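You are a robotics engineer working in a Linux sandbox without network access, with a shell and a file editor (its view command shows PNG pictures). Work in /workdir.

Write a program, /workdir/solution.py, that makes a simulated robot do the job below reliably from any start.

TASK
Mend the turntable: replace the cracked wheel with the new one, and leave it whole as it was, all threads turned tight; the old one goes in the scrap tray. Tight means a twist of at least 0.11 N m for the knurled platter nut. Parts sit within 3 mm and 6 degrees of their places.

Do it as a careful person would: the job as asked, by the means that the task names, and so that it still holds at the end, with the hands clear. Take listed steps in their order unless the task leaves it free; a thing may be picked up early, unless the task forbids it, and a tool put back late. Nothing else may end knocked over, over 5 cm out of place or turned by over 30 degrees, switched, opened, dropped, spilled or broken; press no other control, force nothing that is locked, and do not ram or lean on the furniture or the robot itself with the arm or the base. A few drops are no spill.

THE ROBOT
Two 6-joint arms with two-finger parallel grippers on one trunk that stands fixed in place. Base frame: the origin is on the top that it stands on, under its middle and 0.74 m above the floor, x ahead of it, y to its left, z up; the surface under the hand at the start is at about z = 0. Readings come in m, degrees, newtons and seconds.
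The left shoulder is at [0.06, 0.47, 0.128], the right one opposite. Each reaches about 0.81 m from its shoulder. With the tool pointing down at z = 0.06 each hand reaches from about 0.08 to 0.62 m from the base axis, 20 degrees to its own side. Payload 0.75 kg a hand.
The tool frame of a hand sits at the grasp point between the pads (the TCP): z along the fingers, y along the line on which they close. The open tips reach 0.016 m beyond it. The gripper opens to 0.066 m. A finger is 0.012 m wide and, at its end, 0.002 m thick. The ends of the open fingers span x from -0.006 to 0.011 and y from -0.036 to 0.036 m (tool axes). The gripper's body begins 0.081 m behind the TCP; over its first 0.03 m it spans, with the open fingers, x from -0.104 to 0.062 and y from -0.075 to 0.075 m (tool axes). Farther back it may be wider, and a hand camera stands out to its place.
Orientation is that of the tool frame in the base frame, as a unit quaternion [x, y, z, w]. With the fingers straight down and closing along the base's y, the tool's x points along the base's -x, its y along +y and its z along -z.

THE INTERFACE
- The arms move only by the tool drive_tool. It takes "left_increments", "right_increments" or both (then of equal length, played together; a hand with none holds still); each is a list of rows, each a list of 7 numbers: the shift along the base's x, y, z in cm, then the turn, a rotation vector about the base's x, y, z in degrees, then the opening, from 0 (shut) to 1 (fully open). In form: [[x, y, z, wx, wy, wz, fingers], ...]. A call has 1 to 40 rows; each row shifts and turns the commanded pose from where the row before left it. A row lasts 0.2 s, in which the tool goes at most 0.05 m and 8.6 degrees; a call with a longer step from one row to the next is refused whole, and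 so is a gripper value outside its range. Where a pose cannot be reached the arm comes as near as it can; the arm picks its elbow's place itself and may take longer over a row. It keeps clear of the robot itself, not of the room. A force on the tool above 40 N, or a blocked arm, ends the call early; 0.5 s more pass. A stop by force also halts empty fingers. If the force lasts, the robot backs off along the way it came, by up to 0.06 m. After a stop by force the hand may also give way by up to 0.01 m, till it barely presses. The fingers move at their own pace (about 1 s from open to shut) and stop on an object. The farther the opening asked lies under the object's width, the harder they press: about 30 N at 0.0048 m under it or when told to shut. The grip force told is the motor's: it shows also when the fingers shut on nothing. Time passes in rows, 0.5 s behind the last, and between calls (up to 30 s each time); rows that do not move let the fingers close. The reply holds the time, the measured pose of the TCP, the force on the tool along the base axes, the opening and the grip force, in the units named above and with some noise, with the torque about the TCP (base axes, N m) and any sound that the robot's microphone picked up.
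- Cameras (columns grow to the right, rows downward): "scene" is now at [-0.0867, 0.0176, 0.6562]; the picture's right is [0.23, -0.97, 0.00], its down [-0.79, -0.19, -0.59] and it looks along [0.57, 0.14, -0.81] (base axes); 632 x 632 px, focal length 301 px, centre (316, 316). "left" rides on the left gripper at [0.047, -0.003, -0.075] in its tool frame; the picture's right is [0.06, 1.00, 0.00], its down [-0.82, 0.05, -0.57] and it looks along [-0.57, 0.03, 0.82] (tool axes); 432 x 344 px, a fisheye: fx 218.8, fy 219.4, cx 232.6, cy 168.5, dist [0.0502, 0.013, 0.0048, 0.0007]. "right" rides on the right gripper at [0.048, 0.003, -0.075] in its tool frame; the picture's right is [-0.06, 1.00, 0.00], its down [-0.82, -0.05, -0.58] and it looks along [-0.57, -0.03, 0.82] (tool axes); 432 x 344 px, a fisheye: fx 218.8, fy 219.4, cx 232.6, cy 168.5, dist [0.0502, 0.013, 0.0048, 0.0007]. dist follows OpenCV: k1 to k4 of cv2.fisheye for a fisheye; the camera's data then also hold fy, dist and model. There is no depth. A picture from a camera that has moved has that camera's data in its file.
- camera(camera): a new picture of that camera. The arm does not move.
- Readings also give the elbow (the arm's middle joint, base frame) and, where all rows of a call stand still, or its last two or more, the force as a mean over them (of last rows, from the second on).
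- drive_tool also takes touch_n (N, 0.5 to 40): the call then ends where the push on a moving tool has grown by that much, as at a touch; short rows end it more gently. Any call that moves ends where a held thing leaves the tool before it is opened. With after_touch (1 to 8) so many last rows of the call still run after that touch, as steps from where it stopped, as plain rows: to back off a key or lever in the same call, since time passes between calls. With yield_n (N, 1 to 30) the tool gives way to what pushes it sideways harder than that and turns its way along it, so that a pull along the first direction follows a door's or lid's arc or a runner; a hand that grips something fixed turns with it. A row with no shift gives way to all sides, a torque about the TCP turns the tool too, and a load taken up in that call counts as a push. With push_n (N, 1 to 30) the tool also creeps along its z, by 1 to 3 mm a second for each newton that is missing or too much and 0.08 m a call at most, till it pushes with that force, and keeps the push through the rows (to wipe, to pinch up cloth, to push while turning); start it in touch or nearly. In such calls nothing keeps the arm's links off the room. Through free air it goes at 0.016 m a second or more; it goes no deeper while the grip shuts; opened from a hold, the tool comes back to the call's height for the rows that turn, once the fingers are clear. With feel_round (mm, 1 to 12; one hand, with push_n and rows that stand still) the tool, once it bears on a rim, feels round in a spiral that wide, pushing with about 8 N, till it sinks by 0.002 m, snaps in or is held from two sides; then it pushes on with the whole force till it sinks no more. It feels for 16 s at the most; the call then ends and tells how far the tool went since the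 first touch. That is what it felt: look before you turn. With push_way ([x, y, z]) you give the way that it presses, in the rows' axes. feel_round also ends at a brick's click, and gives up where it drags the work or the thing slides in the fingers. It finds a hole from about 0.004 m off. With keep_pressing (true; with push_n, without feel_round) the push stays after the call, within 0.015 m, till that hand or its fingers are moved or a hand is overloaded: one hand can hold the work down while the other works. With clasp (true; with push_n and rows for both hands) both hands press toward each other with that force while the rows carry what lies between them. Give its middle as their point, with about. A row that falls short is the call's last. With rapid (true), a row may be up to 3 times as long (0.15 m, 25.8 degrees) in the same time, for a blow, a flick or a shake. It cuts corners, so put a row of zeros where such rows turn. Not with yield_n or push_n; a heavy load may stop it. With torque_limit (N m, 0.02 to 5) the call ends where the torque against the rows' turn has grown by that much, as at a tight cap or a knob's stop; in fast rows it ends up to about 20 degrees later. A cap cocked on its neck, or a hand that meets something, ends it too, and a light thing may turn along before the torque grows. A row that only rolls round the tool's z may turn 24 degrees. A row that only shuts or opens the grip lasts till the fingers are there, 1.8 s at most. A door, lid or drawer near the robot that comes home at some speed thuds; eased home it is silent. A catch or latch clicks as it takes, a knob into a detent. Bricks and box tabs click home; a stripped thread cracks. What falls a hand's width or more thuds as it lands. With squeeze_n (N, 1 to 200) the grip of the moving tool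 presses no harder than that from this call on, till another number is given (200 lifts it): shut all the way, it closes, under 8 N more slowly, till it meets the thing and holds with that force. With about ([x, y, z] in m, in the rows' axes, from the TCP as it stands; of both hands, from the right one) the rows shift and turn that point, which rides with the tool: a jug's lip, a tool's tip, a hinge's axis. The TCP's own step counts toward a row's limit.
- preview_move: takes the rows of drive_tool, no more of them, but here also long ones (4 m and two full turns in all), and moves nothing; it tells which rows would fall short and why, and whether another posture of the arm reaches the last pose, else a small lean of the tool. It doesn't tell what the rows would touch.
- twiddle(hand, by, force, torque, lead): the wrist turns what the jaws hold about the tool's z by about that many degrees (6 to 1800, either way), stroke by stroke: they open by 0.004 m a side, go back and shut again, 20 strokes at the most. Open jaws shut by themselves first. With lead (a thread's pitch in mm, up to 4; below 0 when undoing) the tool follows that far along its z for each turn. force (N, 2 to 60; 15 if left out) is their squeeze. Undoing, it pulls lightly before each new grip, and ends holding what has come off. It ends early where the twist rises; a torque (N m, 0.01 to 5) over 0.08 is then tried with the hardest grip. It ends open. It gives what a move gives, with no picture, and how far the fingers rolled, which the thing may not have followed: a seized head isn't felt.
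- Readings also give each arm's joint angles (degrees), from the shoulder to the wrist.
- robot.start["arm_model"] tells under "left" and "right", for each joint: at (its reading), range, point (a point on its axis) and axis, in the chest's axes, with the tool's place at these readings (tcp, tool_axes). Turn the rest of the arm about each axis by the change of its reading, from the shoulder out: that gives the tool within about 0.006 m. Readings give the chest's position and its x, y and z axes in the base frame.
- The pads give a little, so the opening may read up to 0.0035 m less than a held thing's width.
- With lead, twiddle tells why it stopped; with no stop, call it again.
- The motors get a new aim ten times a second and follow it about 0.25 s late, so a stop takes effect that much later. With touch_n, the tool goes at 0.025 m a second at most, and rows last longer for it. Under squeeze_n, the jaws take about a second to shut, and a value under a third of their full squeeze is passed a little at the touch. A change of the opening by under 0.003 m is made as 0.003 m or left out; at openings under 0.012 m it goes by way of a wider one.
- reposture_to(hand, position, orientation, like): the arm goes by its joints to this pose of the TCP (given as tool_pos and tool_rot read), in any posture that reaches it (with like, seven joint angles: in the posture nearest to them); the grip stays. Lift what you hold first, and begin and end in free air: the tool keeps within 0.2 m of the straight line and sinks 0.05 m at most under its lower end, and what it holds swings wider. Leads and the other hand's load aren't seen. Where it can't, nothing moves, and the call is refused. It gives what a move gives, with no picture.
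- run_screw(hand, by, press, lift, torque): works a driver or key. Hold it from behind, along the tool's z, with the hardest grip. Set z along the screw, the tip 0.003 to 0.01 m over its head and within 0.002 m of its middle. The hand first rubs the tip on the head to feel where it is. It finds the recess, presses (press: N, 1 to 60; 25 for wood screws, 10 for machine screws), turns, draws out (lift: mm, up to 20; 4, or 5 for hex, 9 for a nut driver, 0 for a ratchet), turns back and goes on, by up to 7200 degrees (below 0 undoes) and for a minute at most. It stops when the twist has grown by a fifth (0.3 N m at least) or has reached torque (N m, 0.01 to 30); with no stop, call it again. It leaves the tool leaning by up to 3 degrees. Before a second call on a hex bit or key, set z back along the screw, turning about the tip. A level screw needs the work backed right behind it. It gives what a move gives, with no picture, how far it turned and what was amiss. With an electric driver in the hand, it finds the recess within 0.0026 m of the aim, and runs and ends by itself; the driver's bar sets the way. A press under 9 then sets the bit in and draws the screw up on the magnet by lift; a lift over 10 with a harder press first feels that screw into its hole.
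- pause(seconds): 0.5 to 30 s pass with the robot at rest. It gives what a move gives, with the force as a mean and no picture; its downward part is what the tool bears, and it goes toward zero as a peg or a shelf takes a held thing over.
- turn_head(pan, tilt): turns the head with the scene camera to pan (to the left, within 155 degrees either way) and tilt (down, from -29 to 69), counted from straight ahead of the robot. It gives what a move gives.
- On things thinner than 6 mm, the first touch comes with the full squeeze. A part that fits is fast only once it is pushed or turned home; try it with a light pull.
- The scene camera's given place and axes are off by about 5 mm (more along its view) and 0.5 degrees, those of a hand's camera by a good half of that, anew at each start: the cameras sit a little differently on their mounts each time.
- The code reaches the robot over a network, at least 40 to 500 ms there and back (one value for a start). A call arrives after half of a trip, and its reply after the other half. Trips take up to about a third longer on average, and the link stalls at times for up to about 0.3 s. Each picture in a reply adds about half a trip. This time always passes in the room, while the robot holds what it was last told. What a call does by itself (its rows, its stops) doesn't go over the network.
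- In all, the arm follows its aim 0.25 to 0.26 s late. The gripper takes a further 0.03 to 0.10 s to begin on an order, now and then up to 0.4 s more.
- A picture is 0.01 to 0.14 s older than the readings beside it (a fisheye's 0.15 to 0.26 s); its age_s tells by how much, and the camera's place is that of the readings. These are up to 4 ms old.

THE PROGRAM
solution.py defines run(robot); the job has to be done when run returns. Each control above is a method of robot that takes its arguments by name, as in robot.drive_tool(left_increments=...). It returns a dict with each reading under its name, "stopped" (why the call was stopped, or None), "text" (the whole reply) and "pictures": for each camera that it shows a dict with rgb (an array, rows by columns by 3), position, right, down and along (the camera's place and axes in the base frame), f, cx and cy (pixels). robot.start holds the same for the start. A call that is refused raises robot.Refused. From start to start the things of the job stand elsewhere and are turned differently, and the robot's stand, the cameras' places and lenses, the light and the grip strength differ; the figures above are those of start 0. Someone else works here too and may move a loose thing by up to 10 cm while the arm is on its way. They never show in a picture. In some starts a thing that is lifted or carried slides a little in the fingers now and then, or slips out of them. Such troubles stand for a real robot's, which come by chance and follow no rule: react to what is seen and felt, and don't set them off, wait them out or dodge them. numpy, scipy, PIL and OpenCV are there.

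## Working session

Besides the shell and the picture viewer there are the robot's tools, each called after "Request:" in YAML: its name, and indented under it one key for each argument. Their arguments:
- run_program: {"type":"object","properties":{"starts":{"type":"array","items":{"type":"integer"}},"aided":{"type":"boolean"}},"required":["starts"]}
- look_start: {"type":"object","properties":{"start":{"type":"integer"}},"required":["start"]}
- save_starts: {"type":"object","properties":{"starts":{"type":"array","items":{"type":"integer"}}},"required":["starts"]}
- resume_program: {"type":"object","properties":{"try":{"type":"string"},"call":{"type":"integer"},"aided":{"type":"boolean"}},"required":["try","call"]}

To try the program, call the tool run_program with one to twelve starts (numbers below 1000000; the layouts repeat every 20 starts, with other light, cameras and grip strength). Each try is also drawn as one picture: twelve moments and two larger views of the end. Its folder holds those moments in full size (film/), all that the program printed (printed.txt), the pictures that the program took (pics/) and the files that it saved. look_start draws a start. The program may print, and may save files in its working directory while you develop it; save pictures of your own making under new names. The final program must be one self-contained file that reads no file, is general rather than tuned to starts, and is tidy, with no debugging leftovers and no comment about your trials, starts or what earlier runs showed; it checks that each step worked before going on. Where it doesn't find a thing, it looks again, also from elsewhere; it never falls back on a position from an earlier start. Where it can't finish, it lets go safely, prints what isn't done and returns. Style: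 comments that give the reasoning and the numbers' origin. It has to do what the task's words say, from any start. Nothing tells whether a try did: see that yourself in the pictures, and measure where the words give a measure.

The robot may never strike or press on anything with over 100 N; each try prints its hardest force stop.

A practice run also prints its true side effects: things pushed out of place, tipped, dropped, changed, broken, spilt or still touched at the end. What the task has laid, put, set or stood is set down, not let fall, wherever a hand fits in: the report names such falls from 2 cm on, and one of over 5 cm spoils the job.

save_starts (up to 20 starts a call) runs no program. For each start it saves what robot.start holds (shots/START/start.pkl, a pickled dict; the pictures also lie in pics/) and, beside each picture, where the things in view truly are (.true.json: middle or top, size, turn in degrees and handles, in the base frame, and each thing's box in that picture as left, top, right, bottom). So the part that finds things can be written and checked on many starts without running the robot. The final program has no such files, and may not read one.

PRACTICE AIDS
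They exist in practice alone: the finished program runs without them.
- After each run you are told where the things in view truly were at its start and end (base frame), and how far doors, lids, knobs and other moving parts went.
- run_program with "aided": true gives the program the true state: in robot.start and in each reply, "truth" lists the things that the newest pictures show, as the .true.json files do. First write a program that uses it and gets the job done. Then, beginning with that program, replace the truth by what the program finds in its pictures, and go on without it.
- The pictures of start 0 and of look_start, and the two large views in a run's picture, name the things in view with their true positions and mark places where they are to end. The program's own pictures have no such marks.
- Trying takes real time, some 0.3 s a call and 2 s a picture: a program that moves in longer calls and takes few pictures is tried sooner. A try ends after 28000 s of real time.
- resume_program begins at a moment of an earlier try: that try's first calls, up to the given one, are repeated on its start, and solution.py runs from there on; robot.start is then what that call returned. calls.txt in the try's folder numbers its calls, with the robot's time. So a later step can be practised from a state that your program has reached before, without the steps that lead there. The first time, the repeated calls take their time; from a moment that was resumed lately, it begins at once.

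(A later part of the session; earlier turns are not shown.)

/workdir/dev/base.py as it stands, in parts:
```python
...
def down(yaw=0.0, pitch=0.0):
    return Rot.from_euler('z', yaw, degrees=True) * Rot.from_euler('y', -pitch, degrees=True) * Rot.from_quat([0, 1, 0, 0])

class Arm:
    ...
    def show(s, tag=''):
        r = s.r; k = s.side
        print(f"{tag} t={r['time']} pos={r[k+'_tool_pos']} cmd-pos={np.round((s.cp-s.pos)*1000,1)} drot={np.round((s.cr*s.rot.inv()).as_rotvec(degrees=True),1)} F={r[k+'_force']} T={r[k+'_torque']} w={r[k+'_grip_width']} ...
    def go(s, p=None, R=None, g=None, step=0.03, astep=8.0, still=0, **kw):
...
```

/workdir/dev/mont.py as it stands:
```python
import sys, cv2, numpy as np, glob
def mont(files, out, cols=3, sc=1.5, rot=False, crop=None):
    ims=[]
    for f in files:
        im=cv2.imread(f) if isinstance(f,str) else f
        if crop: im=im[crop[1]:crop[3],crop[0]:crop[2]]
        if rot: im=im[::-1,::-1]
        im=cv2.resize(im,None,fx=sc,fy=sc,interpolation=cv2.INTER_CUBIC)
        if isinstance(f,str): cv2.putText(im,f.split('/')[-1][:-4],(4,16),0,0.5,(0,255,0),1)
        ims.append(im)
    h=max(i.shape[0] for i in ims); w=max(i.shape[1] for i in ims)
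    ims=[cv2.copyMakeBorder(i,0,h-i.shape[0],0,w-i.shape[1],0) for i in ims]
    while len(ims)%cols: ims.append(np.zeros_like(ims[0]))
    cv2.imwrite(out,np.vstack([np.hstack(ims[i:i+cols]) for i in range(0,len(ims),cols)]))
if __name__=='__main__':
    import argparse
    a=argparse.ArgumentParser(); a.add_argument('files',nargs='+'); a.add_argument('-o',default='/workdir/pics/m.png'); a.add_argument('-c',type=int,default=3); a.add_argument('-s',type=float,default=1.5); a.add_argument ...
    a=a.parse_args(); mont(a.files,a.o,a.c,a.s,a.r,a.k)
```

View /workdir/pics/m.png

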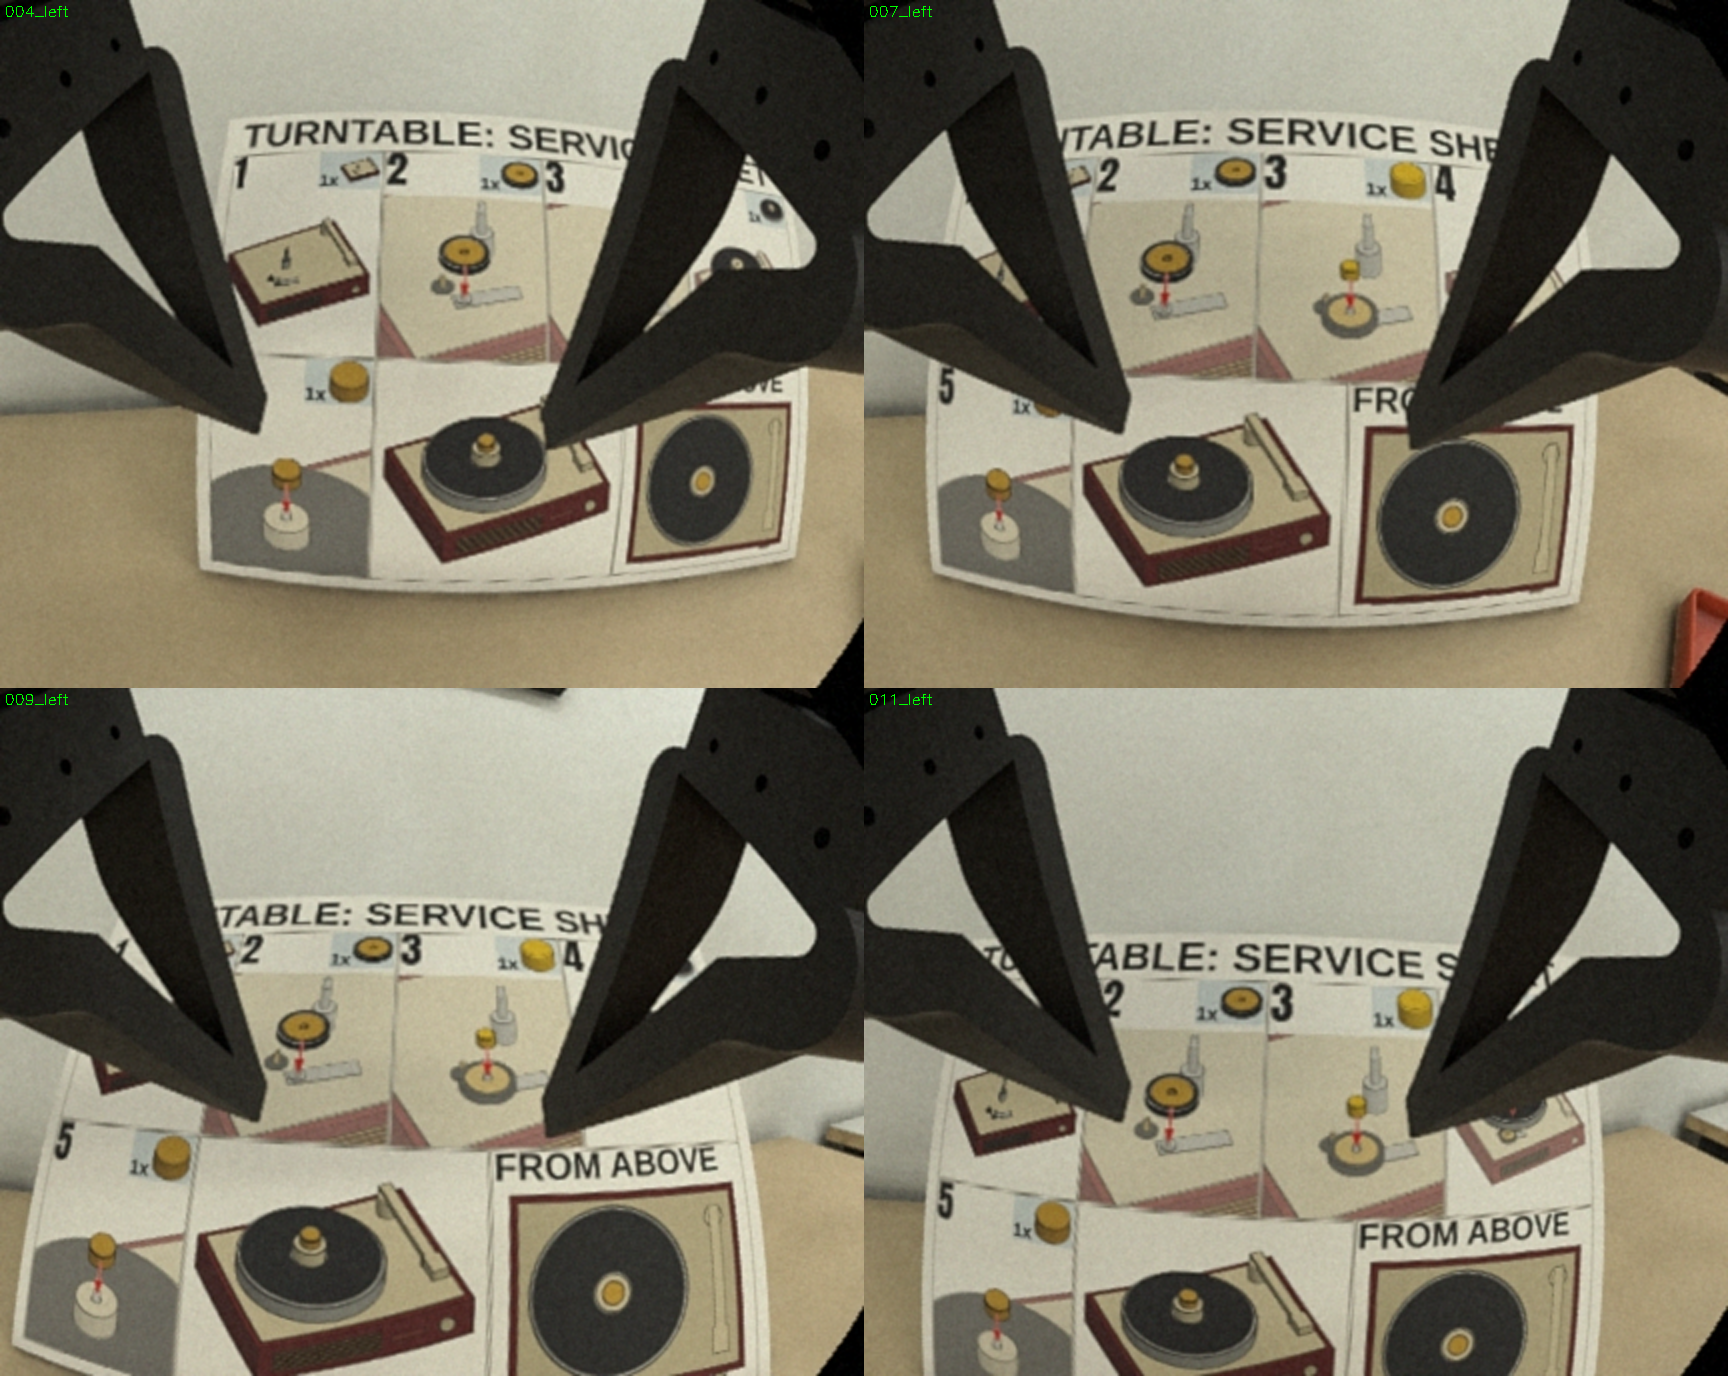

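View /workdir/pics/m2.png

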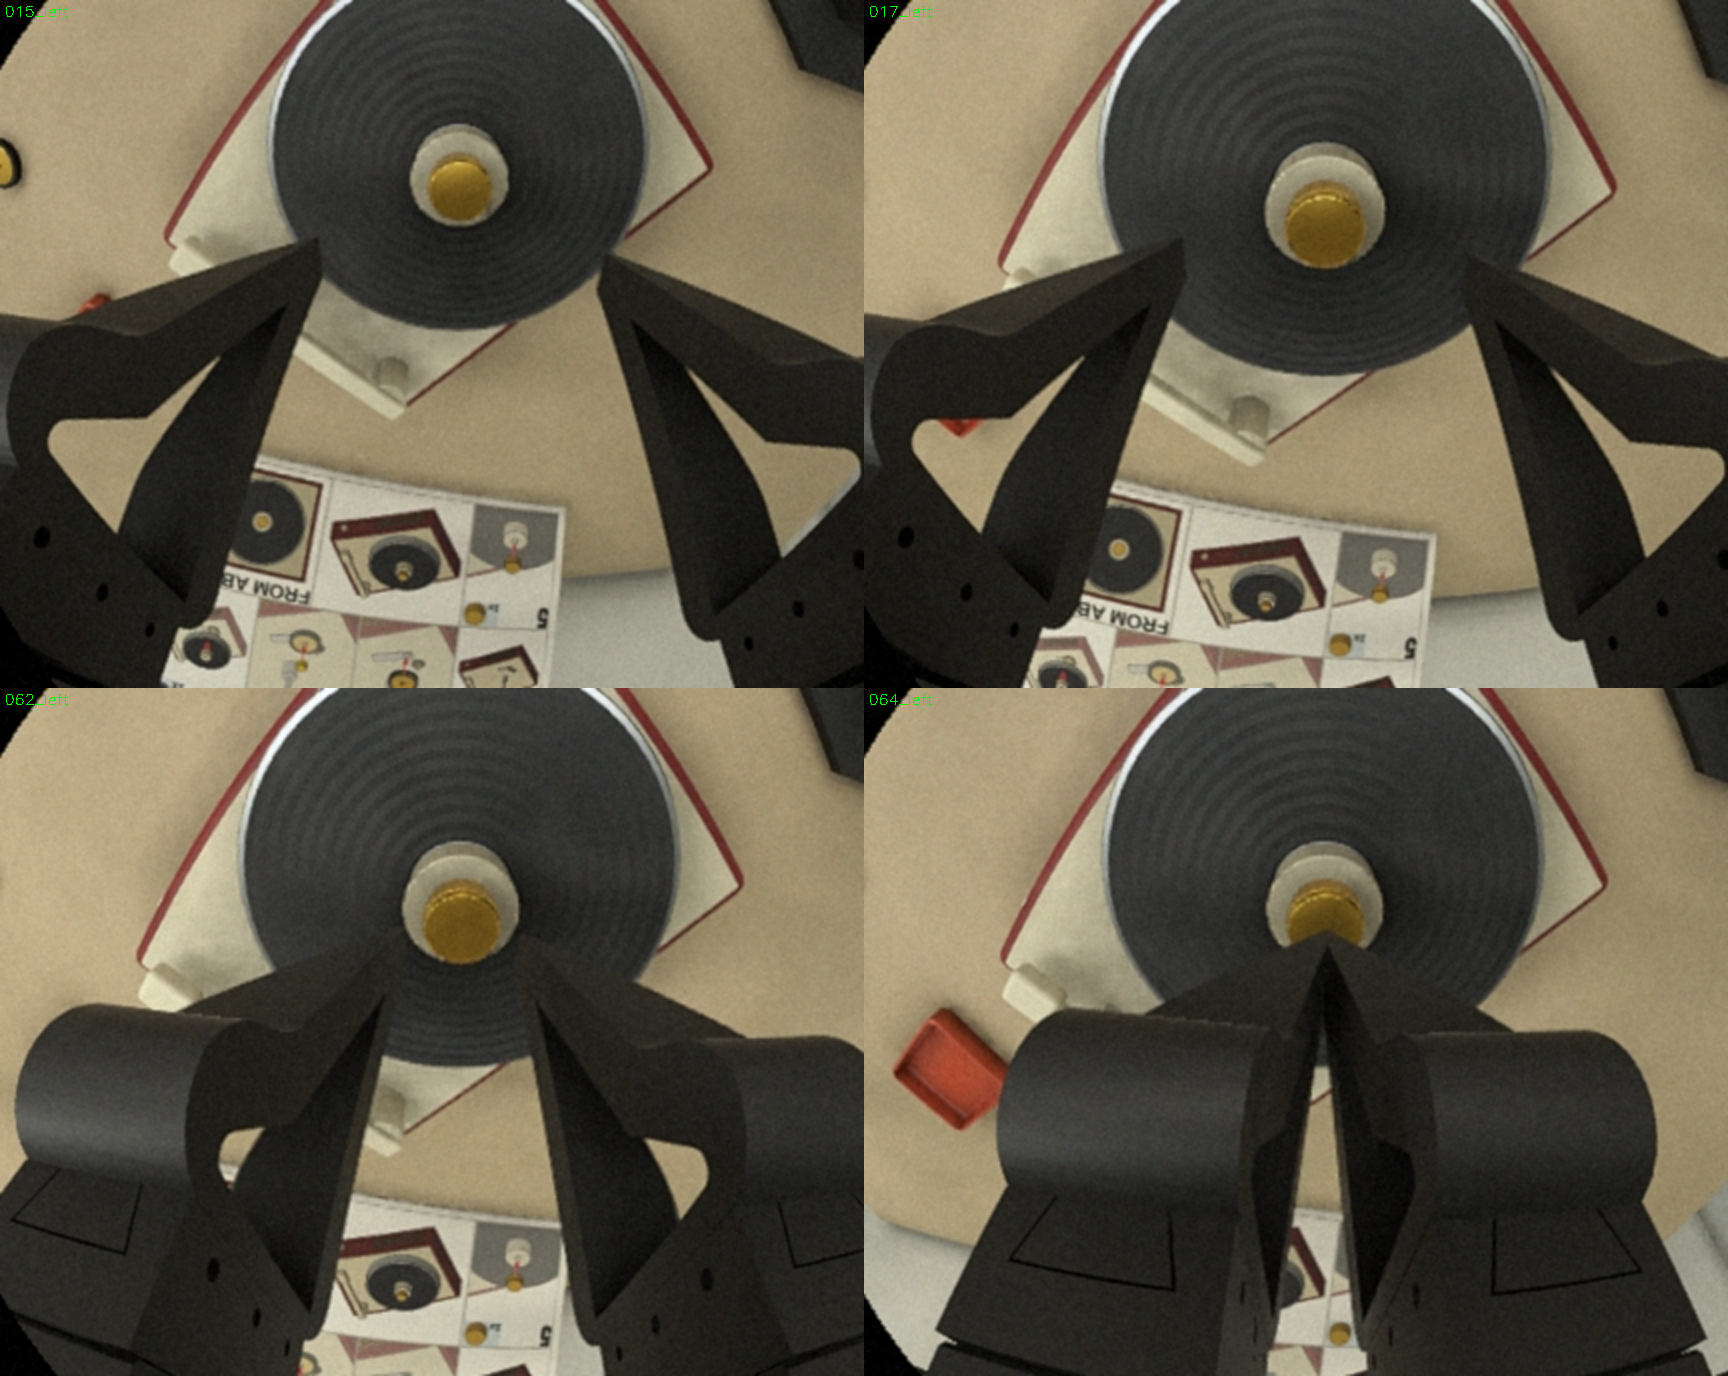

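```bash
cd /workdir; cat > dev/vis.py <<'EOF'
import numpy as np, cv2, json
from scipy.spatial.transform import Rotation as Rot
from scipy.optimize import least_squares
from scipy import ndimage

def load(path):
    d = json.load(open(path.replace('.png', '.json')))
    d['rgb'] = cv2.imread(path)[:, :, ::-1].copy()
    return d

def cam_pose(p):
    M = np.array([p['right'], p['down'], p['along']], float).T
    u, _, vt = np.linalg.svd(M)
    return u @ vt, np.array(p['position'], float)

def proj_cam(p, X):
    X = np.asarray(X, float)
    if 'dist' not in p:
        return X[..., :2] / X[..., 2:] * p['f'] + [p['cx'], p['cy']]
    r = np.hypot(X[..., 0], X[..., 1]) + 1e-12
    t = np.arctan2(r, X[..., 2]); k = p['dist']
    td = t * (1 + k[0] * t**2 + k[1] * t**4 + k[2] * t**6 + k[3] * t**8)
    return np.stack([X[..., 0] / r * td * p['f'] + p['cx'], X[..., 1] / r * td * p['fy'] + p['cy']], -1)

def ray_cam(p, uv):
    uv = np.asarray(uv, float)
    x = (uv[..., 0] - p['cx']) / p['f']; y = (uv[..., 1] - p['cy']) / p.get('fy', p['f'])
    if 'dist' not in p:
        d = np.stack([x, y, np.ones_like(x)], -1); return d / np.linalg.norm(d, axis=-1, keepdims=True)
    td = np.hypot(x, y) + 1e-12; t = td.copy(); k = p['dist']
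    for _ in range(12):
        t = td / (1 + k[0] * t**2 + k[1] * t**4 + k[2] * t**6 + k[3] * t**8)
    return np.stack([x / td * np.sin(t), y / td * np.sin(t), np.cos(t)], -1)

def proj(p, X, pose=None):
    R, c = pose or cam_pose(p)
    return proj_cam(p, (np.asarray(X, float) - c) @ R)

def onplane(p, uv, z, pose=None):
    R, c = pose or cam_pose(p)
    d = ray_cam(p, uv) @ R.T
    return c + d * ((z - c[2]) / d[..., 2:])

def circle(c, r, z, n=72):
    a = np.linspace(0, 2 * np.pi, n, endpoint=False)
    return np.stack([c[0] + r * np.cos(a), c[1] + r * np.sin(a), np.full(n, z)], -1)

def draw(p, curves, sc=2, pose=None, col=(0, 255, 0), im=None):
    if im is None: im = cv2.resize(p['rgb'][:, :, ::-1], None, fx=sc, fy=sc, interpolation=cv2.INTER_CUBIC)
    for c in curves:
        for u in (proj(p, c, pose) + 0.5) * sc - 0.5:
            if np.all(np.abs(u) < 5000): cv2.circle(im, (int(round(u[0])), int(round(u[1]))), 1, col, -1)
    return im
EOF
cat > /tmp/a.py <<'EOF'
import sys; sys.path.insert(0,'/workdir/dev')
from vis import *; from mont import mont
ims=[]
for n in ['015_left','017_left','062_left']:
    p=load(f'/workdir/runs/002_start0/pics/{n}.png')
    c=[0.24,0.206]
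    ims.append(draw(p,[circle(c,0.086,0.08),circle(c,0.012,0.12,24),circle(c,0.02,0.105,30)]))
p=load(f'/workdir/runs/002_start0/pics/065_scene.png')
p=load(f'/workdir/shots/0/pics/000_scene.png')
ims.append(draw(p,[circle(c,0.086,0.08),circle(c,0.012,0.12,24),circle(c,0.02,0.105,30)],sc=4)[1100:1788,760:1624])
mont(ims,'/workdir/pics/m.png',2,1)
EOF
python3 /tmp/a.py
```

```text
(no output)
```

View /workdir/pics/m.png

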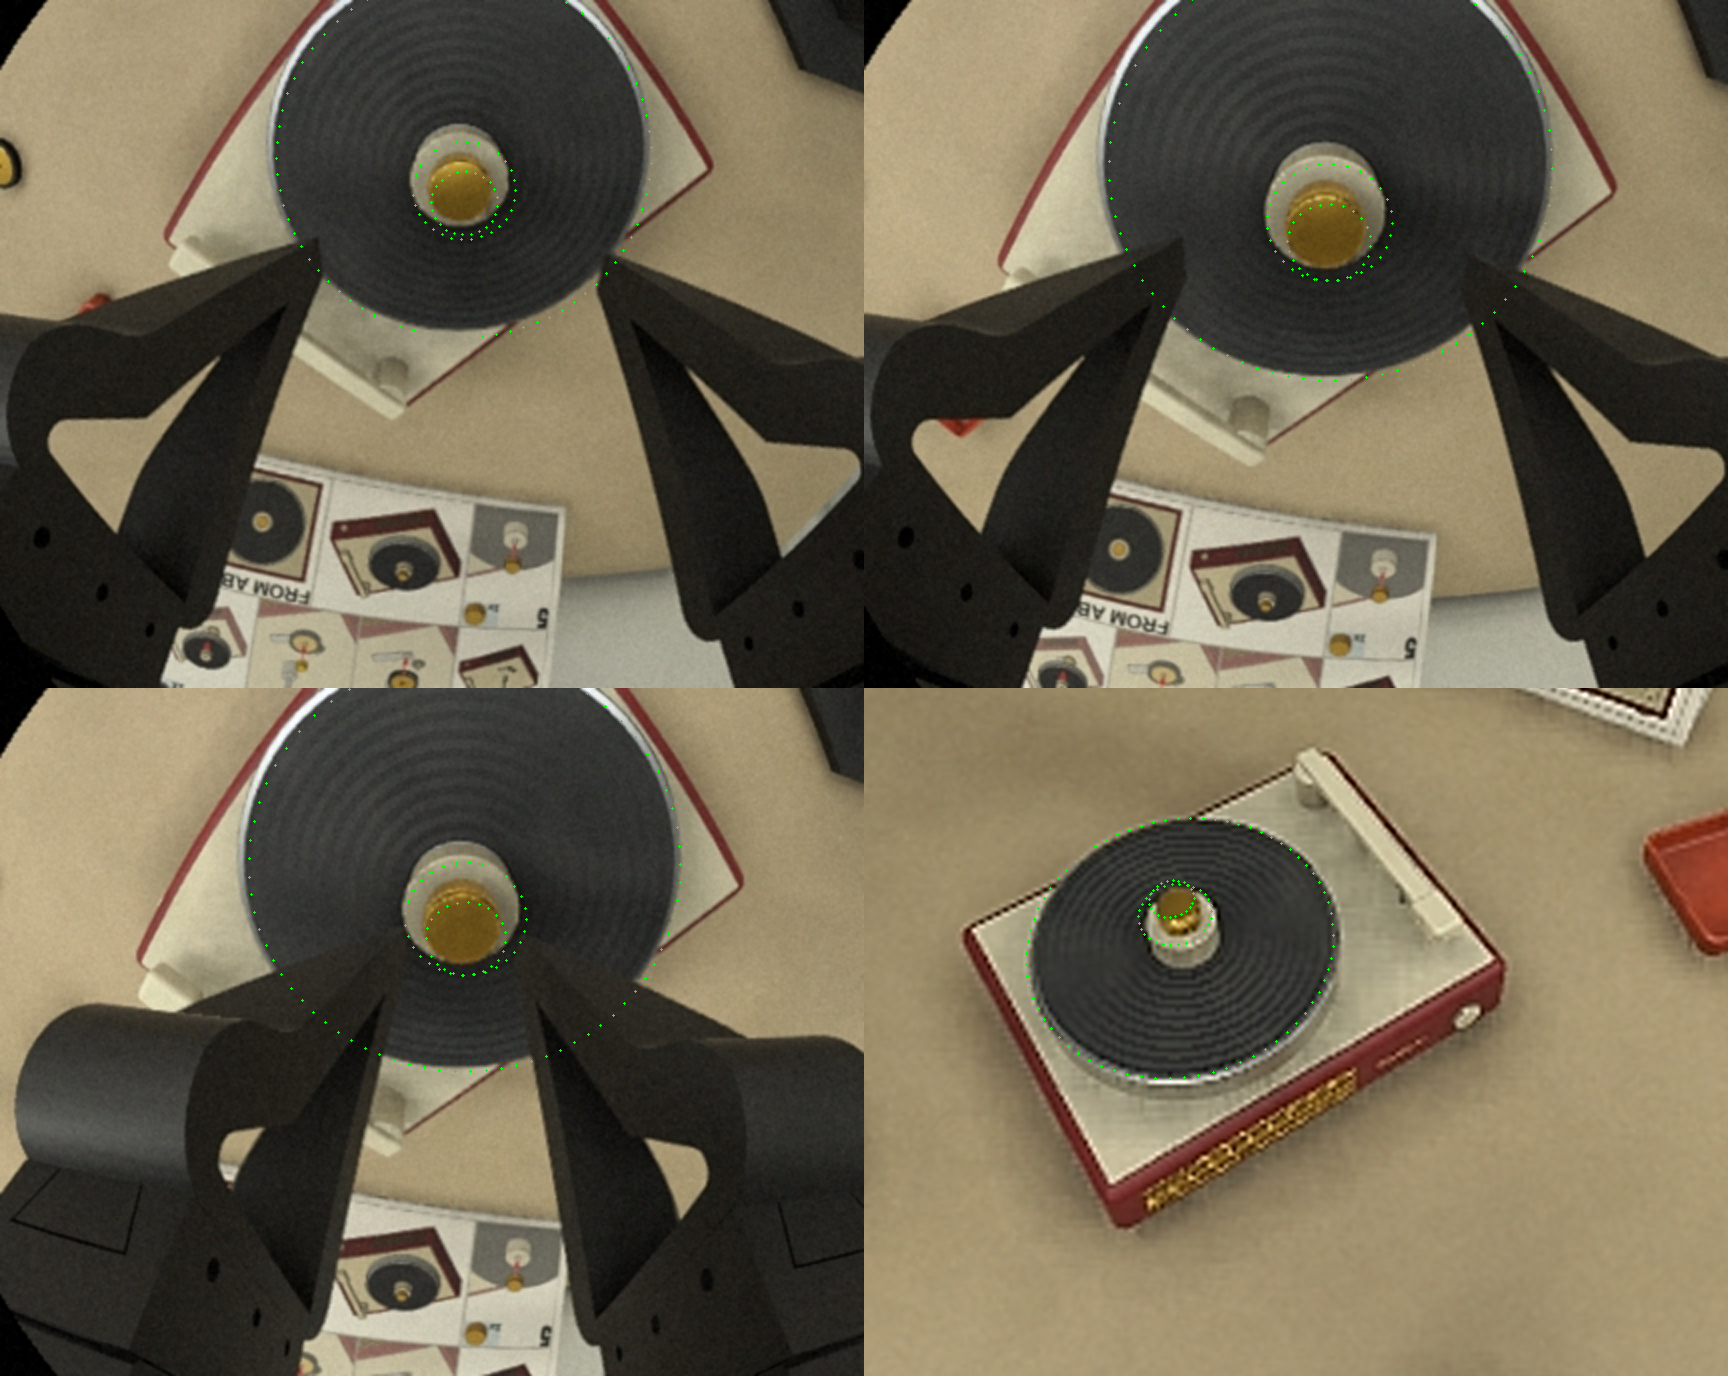

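```bash
cd /workdir; cat >> dev/base.py <<'EOF'
    def reach(s, p, R=None, g=None, n=2, **kw):
        p = np.array(p, float)
        s.go(p + (s.cp - s.pos) * 0, R, g, **kw)
        for i in range(n):
            e = p - s.pos
            if np.linalg.norm(e) < 0.0008: break
            s.go(s.cp + e)
        return s.r
    def cam(s):
        return s.robot.camera(camera=s.side)
EOF
cat dev/base.py > solution.py; cat >> solution.py <<'EOF'

def run(robot):
    L = Arm(robot, 'left')
    c = np.array([0.238, 0.205, 0])
    Z = np.array([0, 0, 1.0])
    Y = -56
    L.go(c + Z * 0.22, down(Y)); L.show('a'); L.cam()
    L.reach(c + Z * 0.15, g=0.6); L.show('a'); L.cam()
    L.reach(c + Z * 0.125, step=0.01); L.show('a'); L.cam()
    L.go(g=0.0, squeeze_n=15); L.show('shut'); L.cam()
    for i in range(4):
        L.r = robot.twiddle(hand='left', by=-720, lead=-1.0)
        print(L.r['text'].split('left_tool_pos')[0], [l for l in L.r['text'].split('\n') if not l.startswith(('left_', 'right_', 'chest', 'head'))]); L.show('tw')
        print([t for t in L.cam()['truth'] if 'nut' in t['name'] or 'platter' in t['name'] or 'case' in t['name']])
        if L.r['left_grip_force'] > 3: break
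    L.go(L.cp + Z * 0.05); L.show('up'); L.cam()
    robot.camera(camera='scene')
EOF
```

```text
(no output)
```

Request:
run_program:
  starts: [0]
  aided: true

```text
start 0: the program ran to its end; ended at 323 s after 22 calls; force stops 0; side effects: none; picture: runs/003_start0/film.png
truly, at the start (base frame, m): turntable case middle [0.259, 0.189, 0.057], turned -43.0 degrees; new wheel middle [0.234, -0.153, 0.004], turned 145.0 degrees; platter middle [0.24, 0.206, 0.084], turned -43.0 degrees; knurled platter nut middle [0.24, 0.206, 0.113], turned -43.0 degrees; scrap tray top [0.419, -0.113, 0.004], turned -56.0 degrees; scrap tray middle [0.419, -0.113, 0.011], turned -56.0 degrees; service leaflet middle [0.666, 0.122, 0.133], turned -104.0 degrees
truly, at the end (base frame, m): turntable case middle [0.259, 0.189, 0.057], turned -43.0 degrees; new wheel middle [0.234, -0.153, 0.004], turned 145.0 degrees; platter middle [0.24, 0.206, 0.084], turned -43.0 degrees; knurled platter nut middle [0.24, 0.206, 0.119], turned -103.0 degrees; scrap tray top [0.419, -0.113, 0.004], turned -56.0 degrees; scrap tray middle [0.419, -0.113, 0.011], turned -56.0 degrees; service leaflet middle [0.666, 0.122, 0.133], turned -104.0 degrees
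0.105]}, {'name': 'knurled platter nut', 'centre': [0.24, 0.206, 0.114], 'size': [0.024, 0.024, 0.014], 'yaw': 62.0, 'tilt': 0, 'foot_top_z': [0.107, 0.121]}]
time: 163.7
 ['time: 163.7', 'fingers rolled: -720.0', 'strokes: 5']
tw t=163.7 pos=[0.2393, 0.2075, 0.1276] cmd-pos=[-1.2 -2.  -7. ] drot=[-1.800e+00 -1.000e-01 -1.442e+02] F=[1.3, -1.1, 1.1] T=[0.08, 0.15, 0.0] w=0.055 gf=0.0 q=[55.1, -3.7, 0.0, 113.9, 1.0, 70.8, 142.9] stop=None
[{'name': 'turntable case', 'centre': [0.259, 0.189, 0.057], 'size': [0.26, 0.2, 0.114], 'yaw': -43.0, 'tilt': 0, 'foot_top_z': [0.0, 0.114]}, {'name': 'platter', 'centre': [0.24, 0.206, 0.084], 'size': [0.172, 0.172, 0.043], 'yaw': -43.0, 'tilt': 0, 'foot_top_z': [0.062, 0.105]}, {'name': 'knurled platter nut', 'centre': [0.24, 0.206, 0.116], 'size': [0.024, 0.024, 0.014], 'yaw': 64.0, 'tilt': 0, 'foot_top_z': [0.109, 0.123]}]
time: 240.3
 ['time: 240.3', 'fingers rolled: -720.0', 'strokes: 5']
tw t=240.3 pos=[0.2397, 0.2079, 0.1286] cmd-pos=[-1.6 -2.4 -8. ] drot=[  -2.6    0.7 -146.1] F=[0.3, -2.2, 1.2] T=[0.11, 0.15, 0.01] w=0.0548 gf=0.0 q=[55.1, -3.3, 0.0, 113.3, 0.9, 71.8, 144.9] stop=None
[{'name': 'turntable case', 'centre': [0.259, 0.189, 0.057], 'size': [0.26, 0.2, 0.114], 'yaw': -43.0, 'tilt': 0, 'foot_top_z': [0.0, 0.114]}, {'name': 'platter', 'centre': [0.24, 0.206, 0.084], 'size': [0.172, 0.172, 0.043], 'yaw': -43.0, 'tilt': 0, 'foot_top_z': [0.062, 0.105]}, {'name': 'knurled platter nut', 'centre': [0.24, 0.206, 0.118], 'size': [0.024, 0.024, 0.014], 'yaw': 68.0, 'tilt': 0, 'foot_top_z': [0.111, 0.125]}]
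time: 320.4
 ['time: 320.4', 'fingers rolled: -550.0', 'strokes: 4']
tw t=320.4 pos=[0.2401, 0.2089, 0.1361] cmd-pos=[ -2.   -3.4 -15.5] drot=[  -2.7    0.9 -154.8] F=[0.5, -0.1, 0.5] T=[-0.16, -0.01, 0.01] w=0.0658 gf=0.0 q=[54.8, -3.9, 0.0, 112.5, 1.0, 73.2, 153.3] stop=None
[{'name': 'turntable case', 'centre': [0.259, 0.189, 0.057], 'size': [0.26, 0.2, 0.114], 'yaw': -43.0, 'tilt': 0, 'foot_top_z': [0.0, 0.114]}, {'name': 'platter', 'centre': [0.24, 0.206, 0.084], 'size': [0.172, 0.172, 0.043], 'yaw': -43.0, 'tilt': 0, 'foot_top_z': [0.062, 0.105]}, {'name': 'knurled platter nut', 'centre': [0.24, 0.206, 0.119], 'size': [0.024, 0.024, 0.014], 'yaw': -103.0, 'tilt': 0, 'foot_top_z': [0.112, 0.126]}]
up t=322.1 pos=[0.2403, 0.2107, 0.1793] cmd-pos=[-2.2 -5.2 -8.7] drot=[  -3.9    1.5 -154.7] F=[-0.6, -0.5, -4.4] T=[-0.11, -0.13, -0.04] w=0.0471 gf=0.1 q=[54.5, -5.5, 0.0, 105.7, 1.1, 82.6, 153.1] stop=None
```

```bash
cd /workdir; cut -c1-260 runs/003_start0/printed.txt | grep -v "^\[{" | head -14; P=runs/003_start0/pics; ls $P/*.png | xargs -n1 basename | tr '\n' ' '; python3 dev/mont.py $(ls $P/*_left.png | tail -n +3) -c 3 -s 2.2 -k 110 30 360 230
```

```text
a t=2.1 pos=[0.2386, 0.2061, 0.2248] cmd-pos=[-0.6 -1.1 -4.8] drot=[ 0.4 -0.2 -0.5] F=[0.4, -0.2, 3.2] T=[0.19, 0.08, 0.03] w=0.066 gf=0.0 q=[55.7, -7.8, 0.0, 99.5, 0.4, 88.1, 0.0] stop=None
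a t=6.0 pos=[0.2376, 0.2052, 0.1484] cmd-pos=[-1.5 -0.8 -3.2] drot=[ 0.5 -0.4  0.2] F=[1.2, -0.9, 2.9] T=[0.25, 0.02, -0.03] w=0.04 gf=0.1 q=[55.8, -5.5, 0.0, 111.8, 0.5, 73.6, -0.5] stop=None
a t=9.0 pos=[0.238, 0.2053, 0.1256] cmd-pos=[ 0.1  0.2 -5. ] drot=[ 0.5 -0.3  0.3] F=[-0.3, -1.1, 3.6] T=[0.22, 0.06, -0.05] w=0.04 gf=0.1 q=[55.8, -4.2, 0.0, 115.0, 0.5, 69.0, -0.7] stop=None
shut t=11.3 pos=[0.2395, 0.2062, 0.1256] cmd-pos=[-1.4 -0.7 -5. ] drot=[ 0.6 -0.2  0.1] F=[2.1, -2.5, 4.5] T=[0.28, 0.07, -0.05] w=0.0226 gf=14.2 q=[55.4, -4.2, 0.0, 115.0, 0.5, 68.9, -0.9] stop=None
time: 87.8
 ['time: 87.8', 'fingers rolled: -510.0', 'strokes: 7']
tw t=87.8 pos=[0.2392, 0.207, 0.1271] cmd-pos=[-1.1 -1.5 -6.5] drot=[  -1.4   -0.4 -146.2] F=[0.5, -2.7, 0.8] T=[0.09, 0.18, 0.0] w=0.0554 gf=0.0 q=[55.0, -3.9, 0.0, 114.2, 1.1, 70.3, 144.8] stop=None
time: 163.7
 ['time: 163.7', 'fingers rolled: -720.0', 'strokes: 5']
tw t=163.7 pos=[0.2393, 0.2075, 0.1276] cmd-pos=[-1.2 -2.  -7. ] drot=[-1.800e+00 -1.000e-01 -1.442e+02] F=[1.3, -1.1, 1.1] T=[0.08, 0.15, 0.0] w=0.055 gf=0.0 q=[55.1, -3.7, 0.0, 113.9, 1.0, 70.8, 142.9] stop=None
time: 240.3
 ['time: 240.3', 'fingers rolled: -720.0', 'strokes: 5']
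tw t=240.3 pos=[0.2397, 0.2079, 0.1286] cmd-pos=[-1.6 -2.4 -8. ] drot=[  -2.6    0.7 -146.1] F=[0.3, -2.2, 1.2] T=[0.11, 0.15, 0.01] w=0.0548 gf=0.0 q=[55.1, -3.3, 0.0, 113.3, 0.9, 71.8, 144.9] stop=None
time: 320.4
000_left.png 000_right.png 000_scene.png 002_left.png 007_left.png 010_left.png 013_left.png 016_left.png 019_left.png 022_left.png 025_left.png 027_left.png 028_scene.png 
```

View /workdir/pics/m.png

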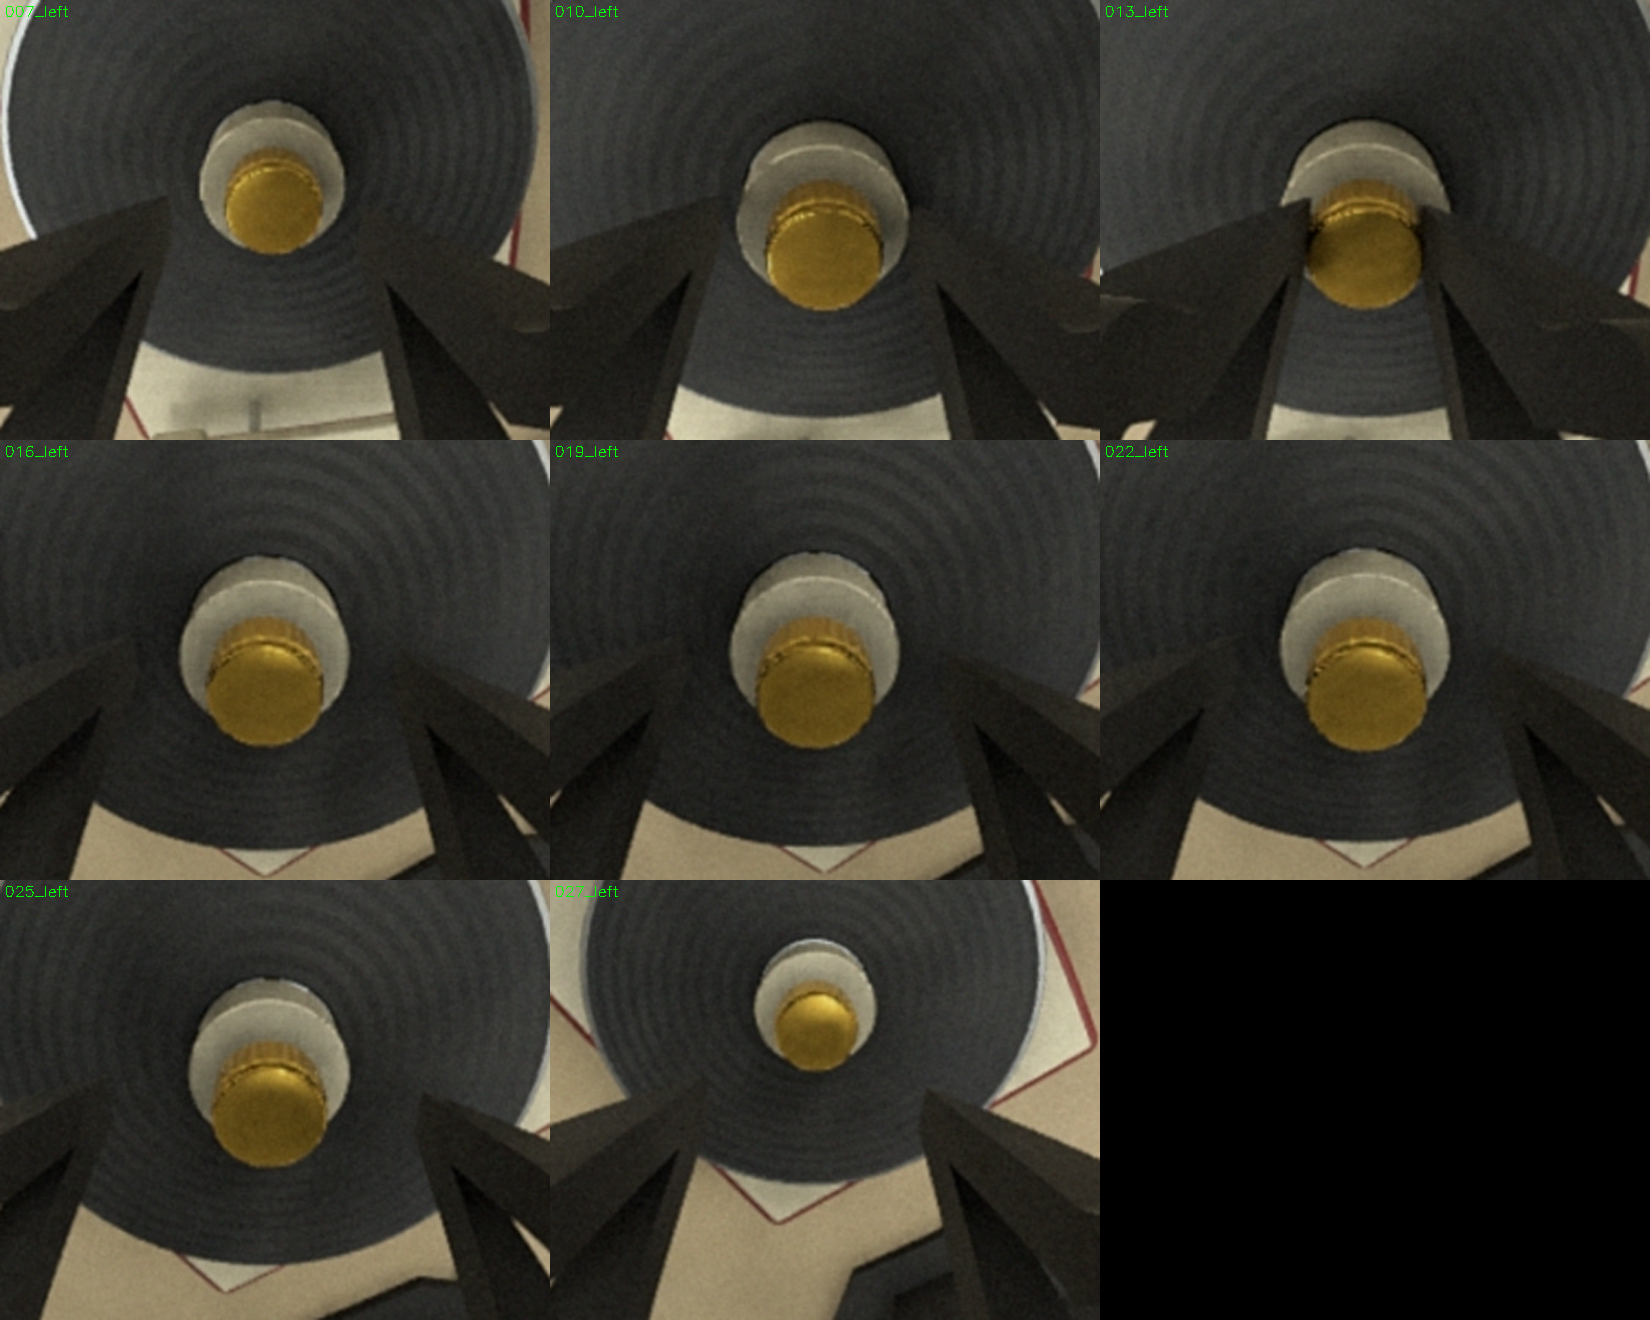

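```bash
cd /workdir; cat runs/003_start0/calls.txt | tr '\n' ';'; cat >> dev/base.py <<'EOF'
    def truth(s, *keys):
        r = s.cam()
        for t in r.get('truth', []):
            if not keys or any(k in t['name'] for k in keys):
                print('     truth', t['name'], t.get('centre'), t.get('size'), t.get('yaw'), t.get('tilt'), t.get('foot_top_z'))
        return r
def extra(r):
    return [l for l in r['text'].split('\n') if not l.startswith(('left_', 'right_', 'chest', 'head', 'time'))]
EOF
cat dev/base.py > solution.py; cat >> solution.py <<'EOF'

def run(robot):
    L = Arm(robot, 'left')
    c = np.array([0.238, 0.205, 0])
    Z = np.array([0, 0, 1.0])
    Y = -56
    L.g = 0.6
    L.go(L.pos + Z * 0.001); L.show('a')
    L.go(None, down(20)); L.go(None, down(Y)); L.show('a')
    L.cr = L.rot; L.go(None, down(Y))
    L.reach(c + Z * 0.15, g=0.6); L.show('a')
    L.reach(c + Z * 0.127, step=0.01); L.show('a'); L.truth('nut')
    L.go(g=0.0, squeeze_n=20); L.show('shut'); 
    for i in range(3):
        L.go(L.cp + Z * 0.004); L.show('pull'); print(extra(L.r))
        L.truth('nut')
    L.go(L.cp + Z * 0.05); L.show('up'); L.truth('nut')
    if L.r['left_grip_width'] < 0.01: return
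    p = np.array([0.40, 0.36, 0])
    L.go(p + Z * 0.18); L.show('up'); L.truth('nut')
    L.go(p + Z * 0.04); L.show('up'); L.truth('nut')
    L.go(p + Z * 0.01, step=0.003, touch_n=4); L.show('touch'); print(extra(L.r)); L.truth('nut')
    L.go(g=0.6); L.show('open')
    L.go(L.cp + Z * 0.05); L.show('up'); L.truth('nut')
    L.go(p + Z * 0.2)
    L.reach(c + Z * 0.17, g=0.9); L.show('a'); L.truth()
    L.reach(c + Z * 0.105, step=0.01); L.show('a'); L.truth('platter')
    L.go(g=0.0, squeeze_n=200); L.show('shut'); 
    L.go(L.cp + Z * 0.02, step=0.004); L.show('pull'); print(extra(L.r)); L.truth('platter')
    L.go(L.cp + Z * 0.06, step=0.01); L.show('pull'); print(extra(L.r)); L.truth('platter')
    robot.camera(camera='scene')
    p = np.array([0.36, 0.52, 0])
    L.go(p + Z * 0.18, down(5)); L.show('up'); L.truth('platter')
    L.go(p + Z * 0.07); L.show('up'); L.truth('platter')
    L.go(p + Z * 0.03, step=0.003, touch_n=4); L.show('touch'); print(extra(L.r)); L.truth('platter')
    L.go(g=1.0); L.show('open')
    L.go(L.cp + Z * 0.07); L.show('up'); L.truth('platter')
    L.go(p + Z * 0.2)
    L.reach(c + Z * 0.2, down(Y)); L.show('a'); L.truth()
    L.reach(c + Z * 0.15 + [-0.03, -0.02, 0], down(Y)); L.show('a'); L.truth()
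    robot.camera(camera='scene')
EOF
```

```text
1 2.1 s drive_tool;2 2.4 s camera;3 4.0 s drive_tool;4 5.0 s drive_tool;5 6.0 s drive_tool;6 6.4 s camera;7 8.0 s drive_tool;8 9.0 s drive_tool;9 9.3 s camera;10 11.3 s drive_tool;11 11.8 s camera;12 87.8 s twiddle;13 88.2 s camera;14 163.7 s twiddle;15 164.0 s camera;16 240.3 s twiddle;17 240.6 s camera;18 320.4 s twiddle;19 320.7 s camera;20 322.1 s drive_tool;21 322.5 s camera;22 322.9 s camera;
```

Request:
resume_program:
  try: "runs/003_start0"
  call: 20
  aided: true

```text
start 0: the program ran to its end; ended at 401 s after 62 calls; force stops 0; side effects: none; picture: runs/004_start0/film.png
truly, at the start (base frame, m): turntable case middle [0.259, 0.189, 0.057], turned -43.0 degrees; new wheel middle [0.234, -0.153, 0.004], turned 145.0 degrees; platter middle [0.24, 0.206, 0.084], turned -43.0 degrees; knurled platter nut middle [0.24, 0.206, 0.113], turned -43.0 degrees; scrap tray top [0.419, -0.113, 0.004], turned -56.0 degrees; scrap tray middle [0.419, -0.113, 0.011], turned -56.0 degrees; service leaflet middle [0.666, 0.122, 0.133], turned -104.0 degrees
truly, at the end (base frame, m): turntable case middle [0.259, 0.189, 0.057], turned -43.0 degrees; new wheel middle [0.234, -0.153, 0.004], turned 145.0 degrees; platter middle [0.358, 0.517, 0.022], turned 18.0 degrees; wheel cap middle [0.181, 0.197, 0.074], turned -43.0 degrees; knurled platter nut middle [0.399, 0.358, 0.007], turned -106.0 degrees; cracked wheel middle [0.181, 0.197, 0.065], turned -43.0 degrees; scrap tray top [0.419, -0.113, 0.004], turned -56.0 degrees; scrap tray middle [0.419, -0.113, 0.011], turned -56.0 degrees
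 0.044]
     truth knurled platter nut [0.399, 0.358, 0.007] [0.024, 0.024, 0.014] -106.0 0 [0.0, 0.014]
open t=386.9 pos=[0.3576, 0.5167, 0.0402] cmd-pos=[  2.4   3.3 -10.2] drot=[0.2 0.  0.5] F=[2.3, 0.3, 0.3] T=[-0.07, 0.18, 0.02] w=0.066 gf=0.1 q=[-9.0, 1.3, 0.0, 127.2, 0.2, 51.6, -4.7] stop=None
up t=388.4 pos=[0.3533, 0.5159, 0.0995] cmd-pos=[6.7 4.1 0.5] drot=[ 0.4 -0.8  0.5] F=[-0.5, 1.3, -4.7] T=[-0.01, -0.16, -0.01] w=0.066 gf=0.1 q=[-9.0, -5.4, 0.0, 121.8, 0.2, 64.5, -4.6] stop=None
     truth platter [0.358, 0.517, 0.022] [0.172, 0.172, 0.043] 18.0 0 [0.0, 0.043]
     truth knurled platter nut [0.399, 0.358, 0.007] [0.024, 0.024, 0.014] -106.0 0 [0.0, 0.014]
a t=395.8 pos=[0.2381, 0.2049, 0.1978] cmd-pos=[ 2.   5.5 -7.4] drot=[-0.3 -0.2 -0.1] F=[2.4, -4.4, 2.9] T=[0.2, 0.17, 0.0] w=0.066 gf=0.1 q=[56.0, -7.0, 0.0, 103.8, 0.1, 83.6, 0.0] stop=None
     truth turntable case [0.259, 0.189, 0.057] [0.26, 0.2, 0.114] -43.0 0 [0.0, 0.114]
     truth new wheel [0.234, -0.153, 0.004] [0.04, 0.04, 0.008] 145.0 0 [0.0, 0.008]
     truth platter [0.358, 0.517, 0.022] [0.172, 0.172, 0.043] 18.0 0 [0.0, 0.043]
     truth wheel cap [0.181, 0.197, 0.074] [0.014, 0.014, 0.01] -43.0 0 [0.07, 0.079]
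     truth knurled platter nut [0.399, 0.358, 0.007] [0.024, 0.024, 0.014] -106.0 0 [0.0, 0.014]
     truth cracked wheel [0.181, 0.197, 0.065] [0.04, 0.04, 0.008] -43.0 0 [0.061, 0.069]
     truth scrap tray None [0.108, 0.078] -56.0 None None
     truth scrap tray [0.419, -0.113, 0.011] [0.12, 0.09, 0.022] -56.0 0 [0.0, 0.022]
     truth service leaflet [0.666, 0.122, 0.133] [0.42, 0.193, 0.265] -104.0 0 [0.0, 0.265]
a t=399.6 pos=[0.2083, 0.1853, 0.1489] cmd-pos=[ 2.6  3.2 -9. ] drot=[0.5 0.1 0.3] F=[-0.8, -0.8, 1.5] T=[0.0, 0.07, 0.06] w=0.066 gf=0.0 q=[62.4, -5.3, 0.0, 111.5, 0.1, 73.4, 6.1] stop=None
     truth turntable case [0.259, 0.189, 0.057] [0.26, 0.2, 0.114] -43.0 0 [0.0, 0.114]
     truth new wheel [0.234, -0.153, 0.004] [0.04, 0.04, 0.008] 145.0 0 [0.0, 0.008]
     truth platter [0.358, 0.517, 0.022] [0.172, 0.172, 0.043] 18.0 0 [0.0, 0.043]
     truth wheel cap [0.181, 0.197, 0.074] [0.014, 0.014, 0.01] -43.0 0 [0.07, 0.079]
     truth knurled platter nut [0.399, 0.358, 0.007] [0.024, 0.024, 0.014] -106.0 0 [0.0, 0.014]
     truth cracked wheel [0.181, 0.197, 0.065] [0.04, 0.04, 0.008] -43.0 0 [0.061, 0.069]
     truth scrap tray None [0.108, 0.078] -56.0 None None
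     truth scrap tray [0.419, -0.113, 0.011] [0.12, 0.09, 0.022] -56.0 0 [0.0, 0.022]
```

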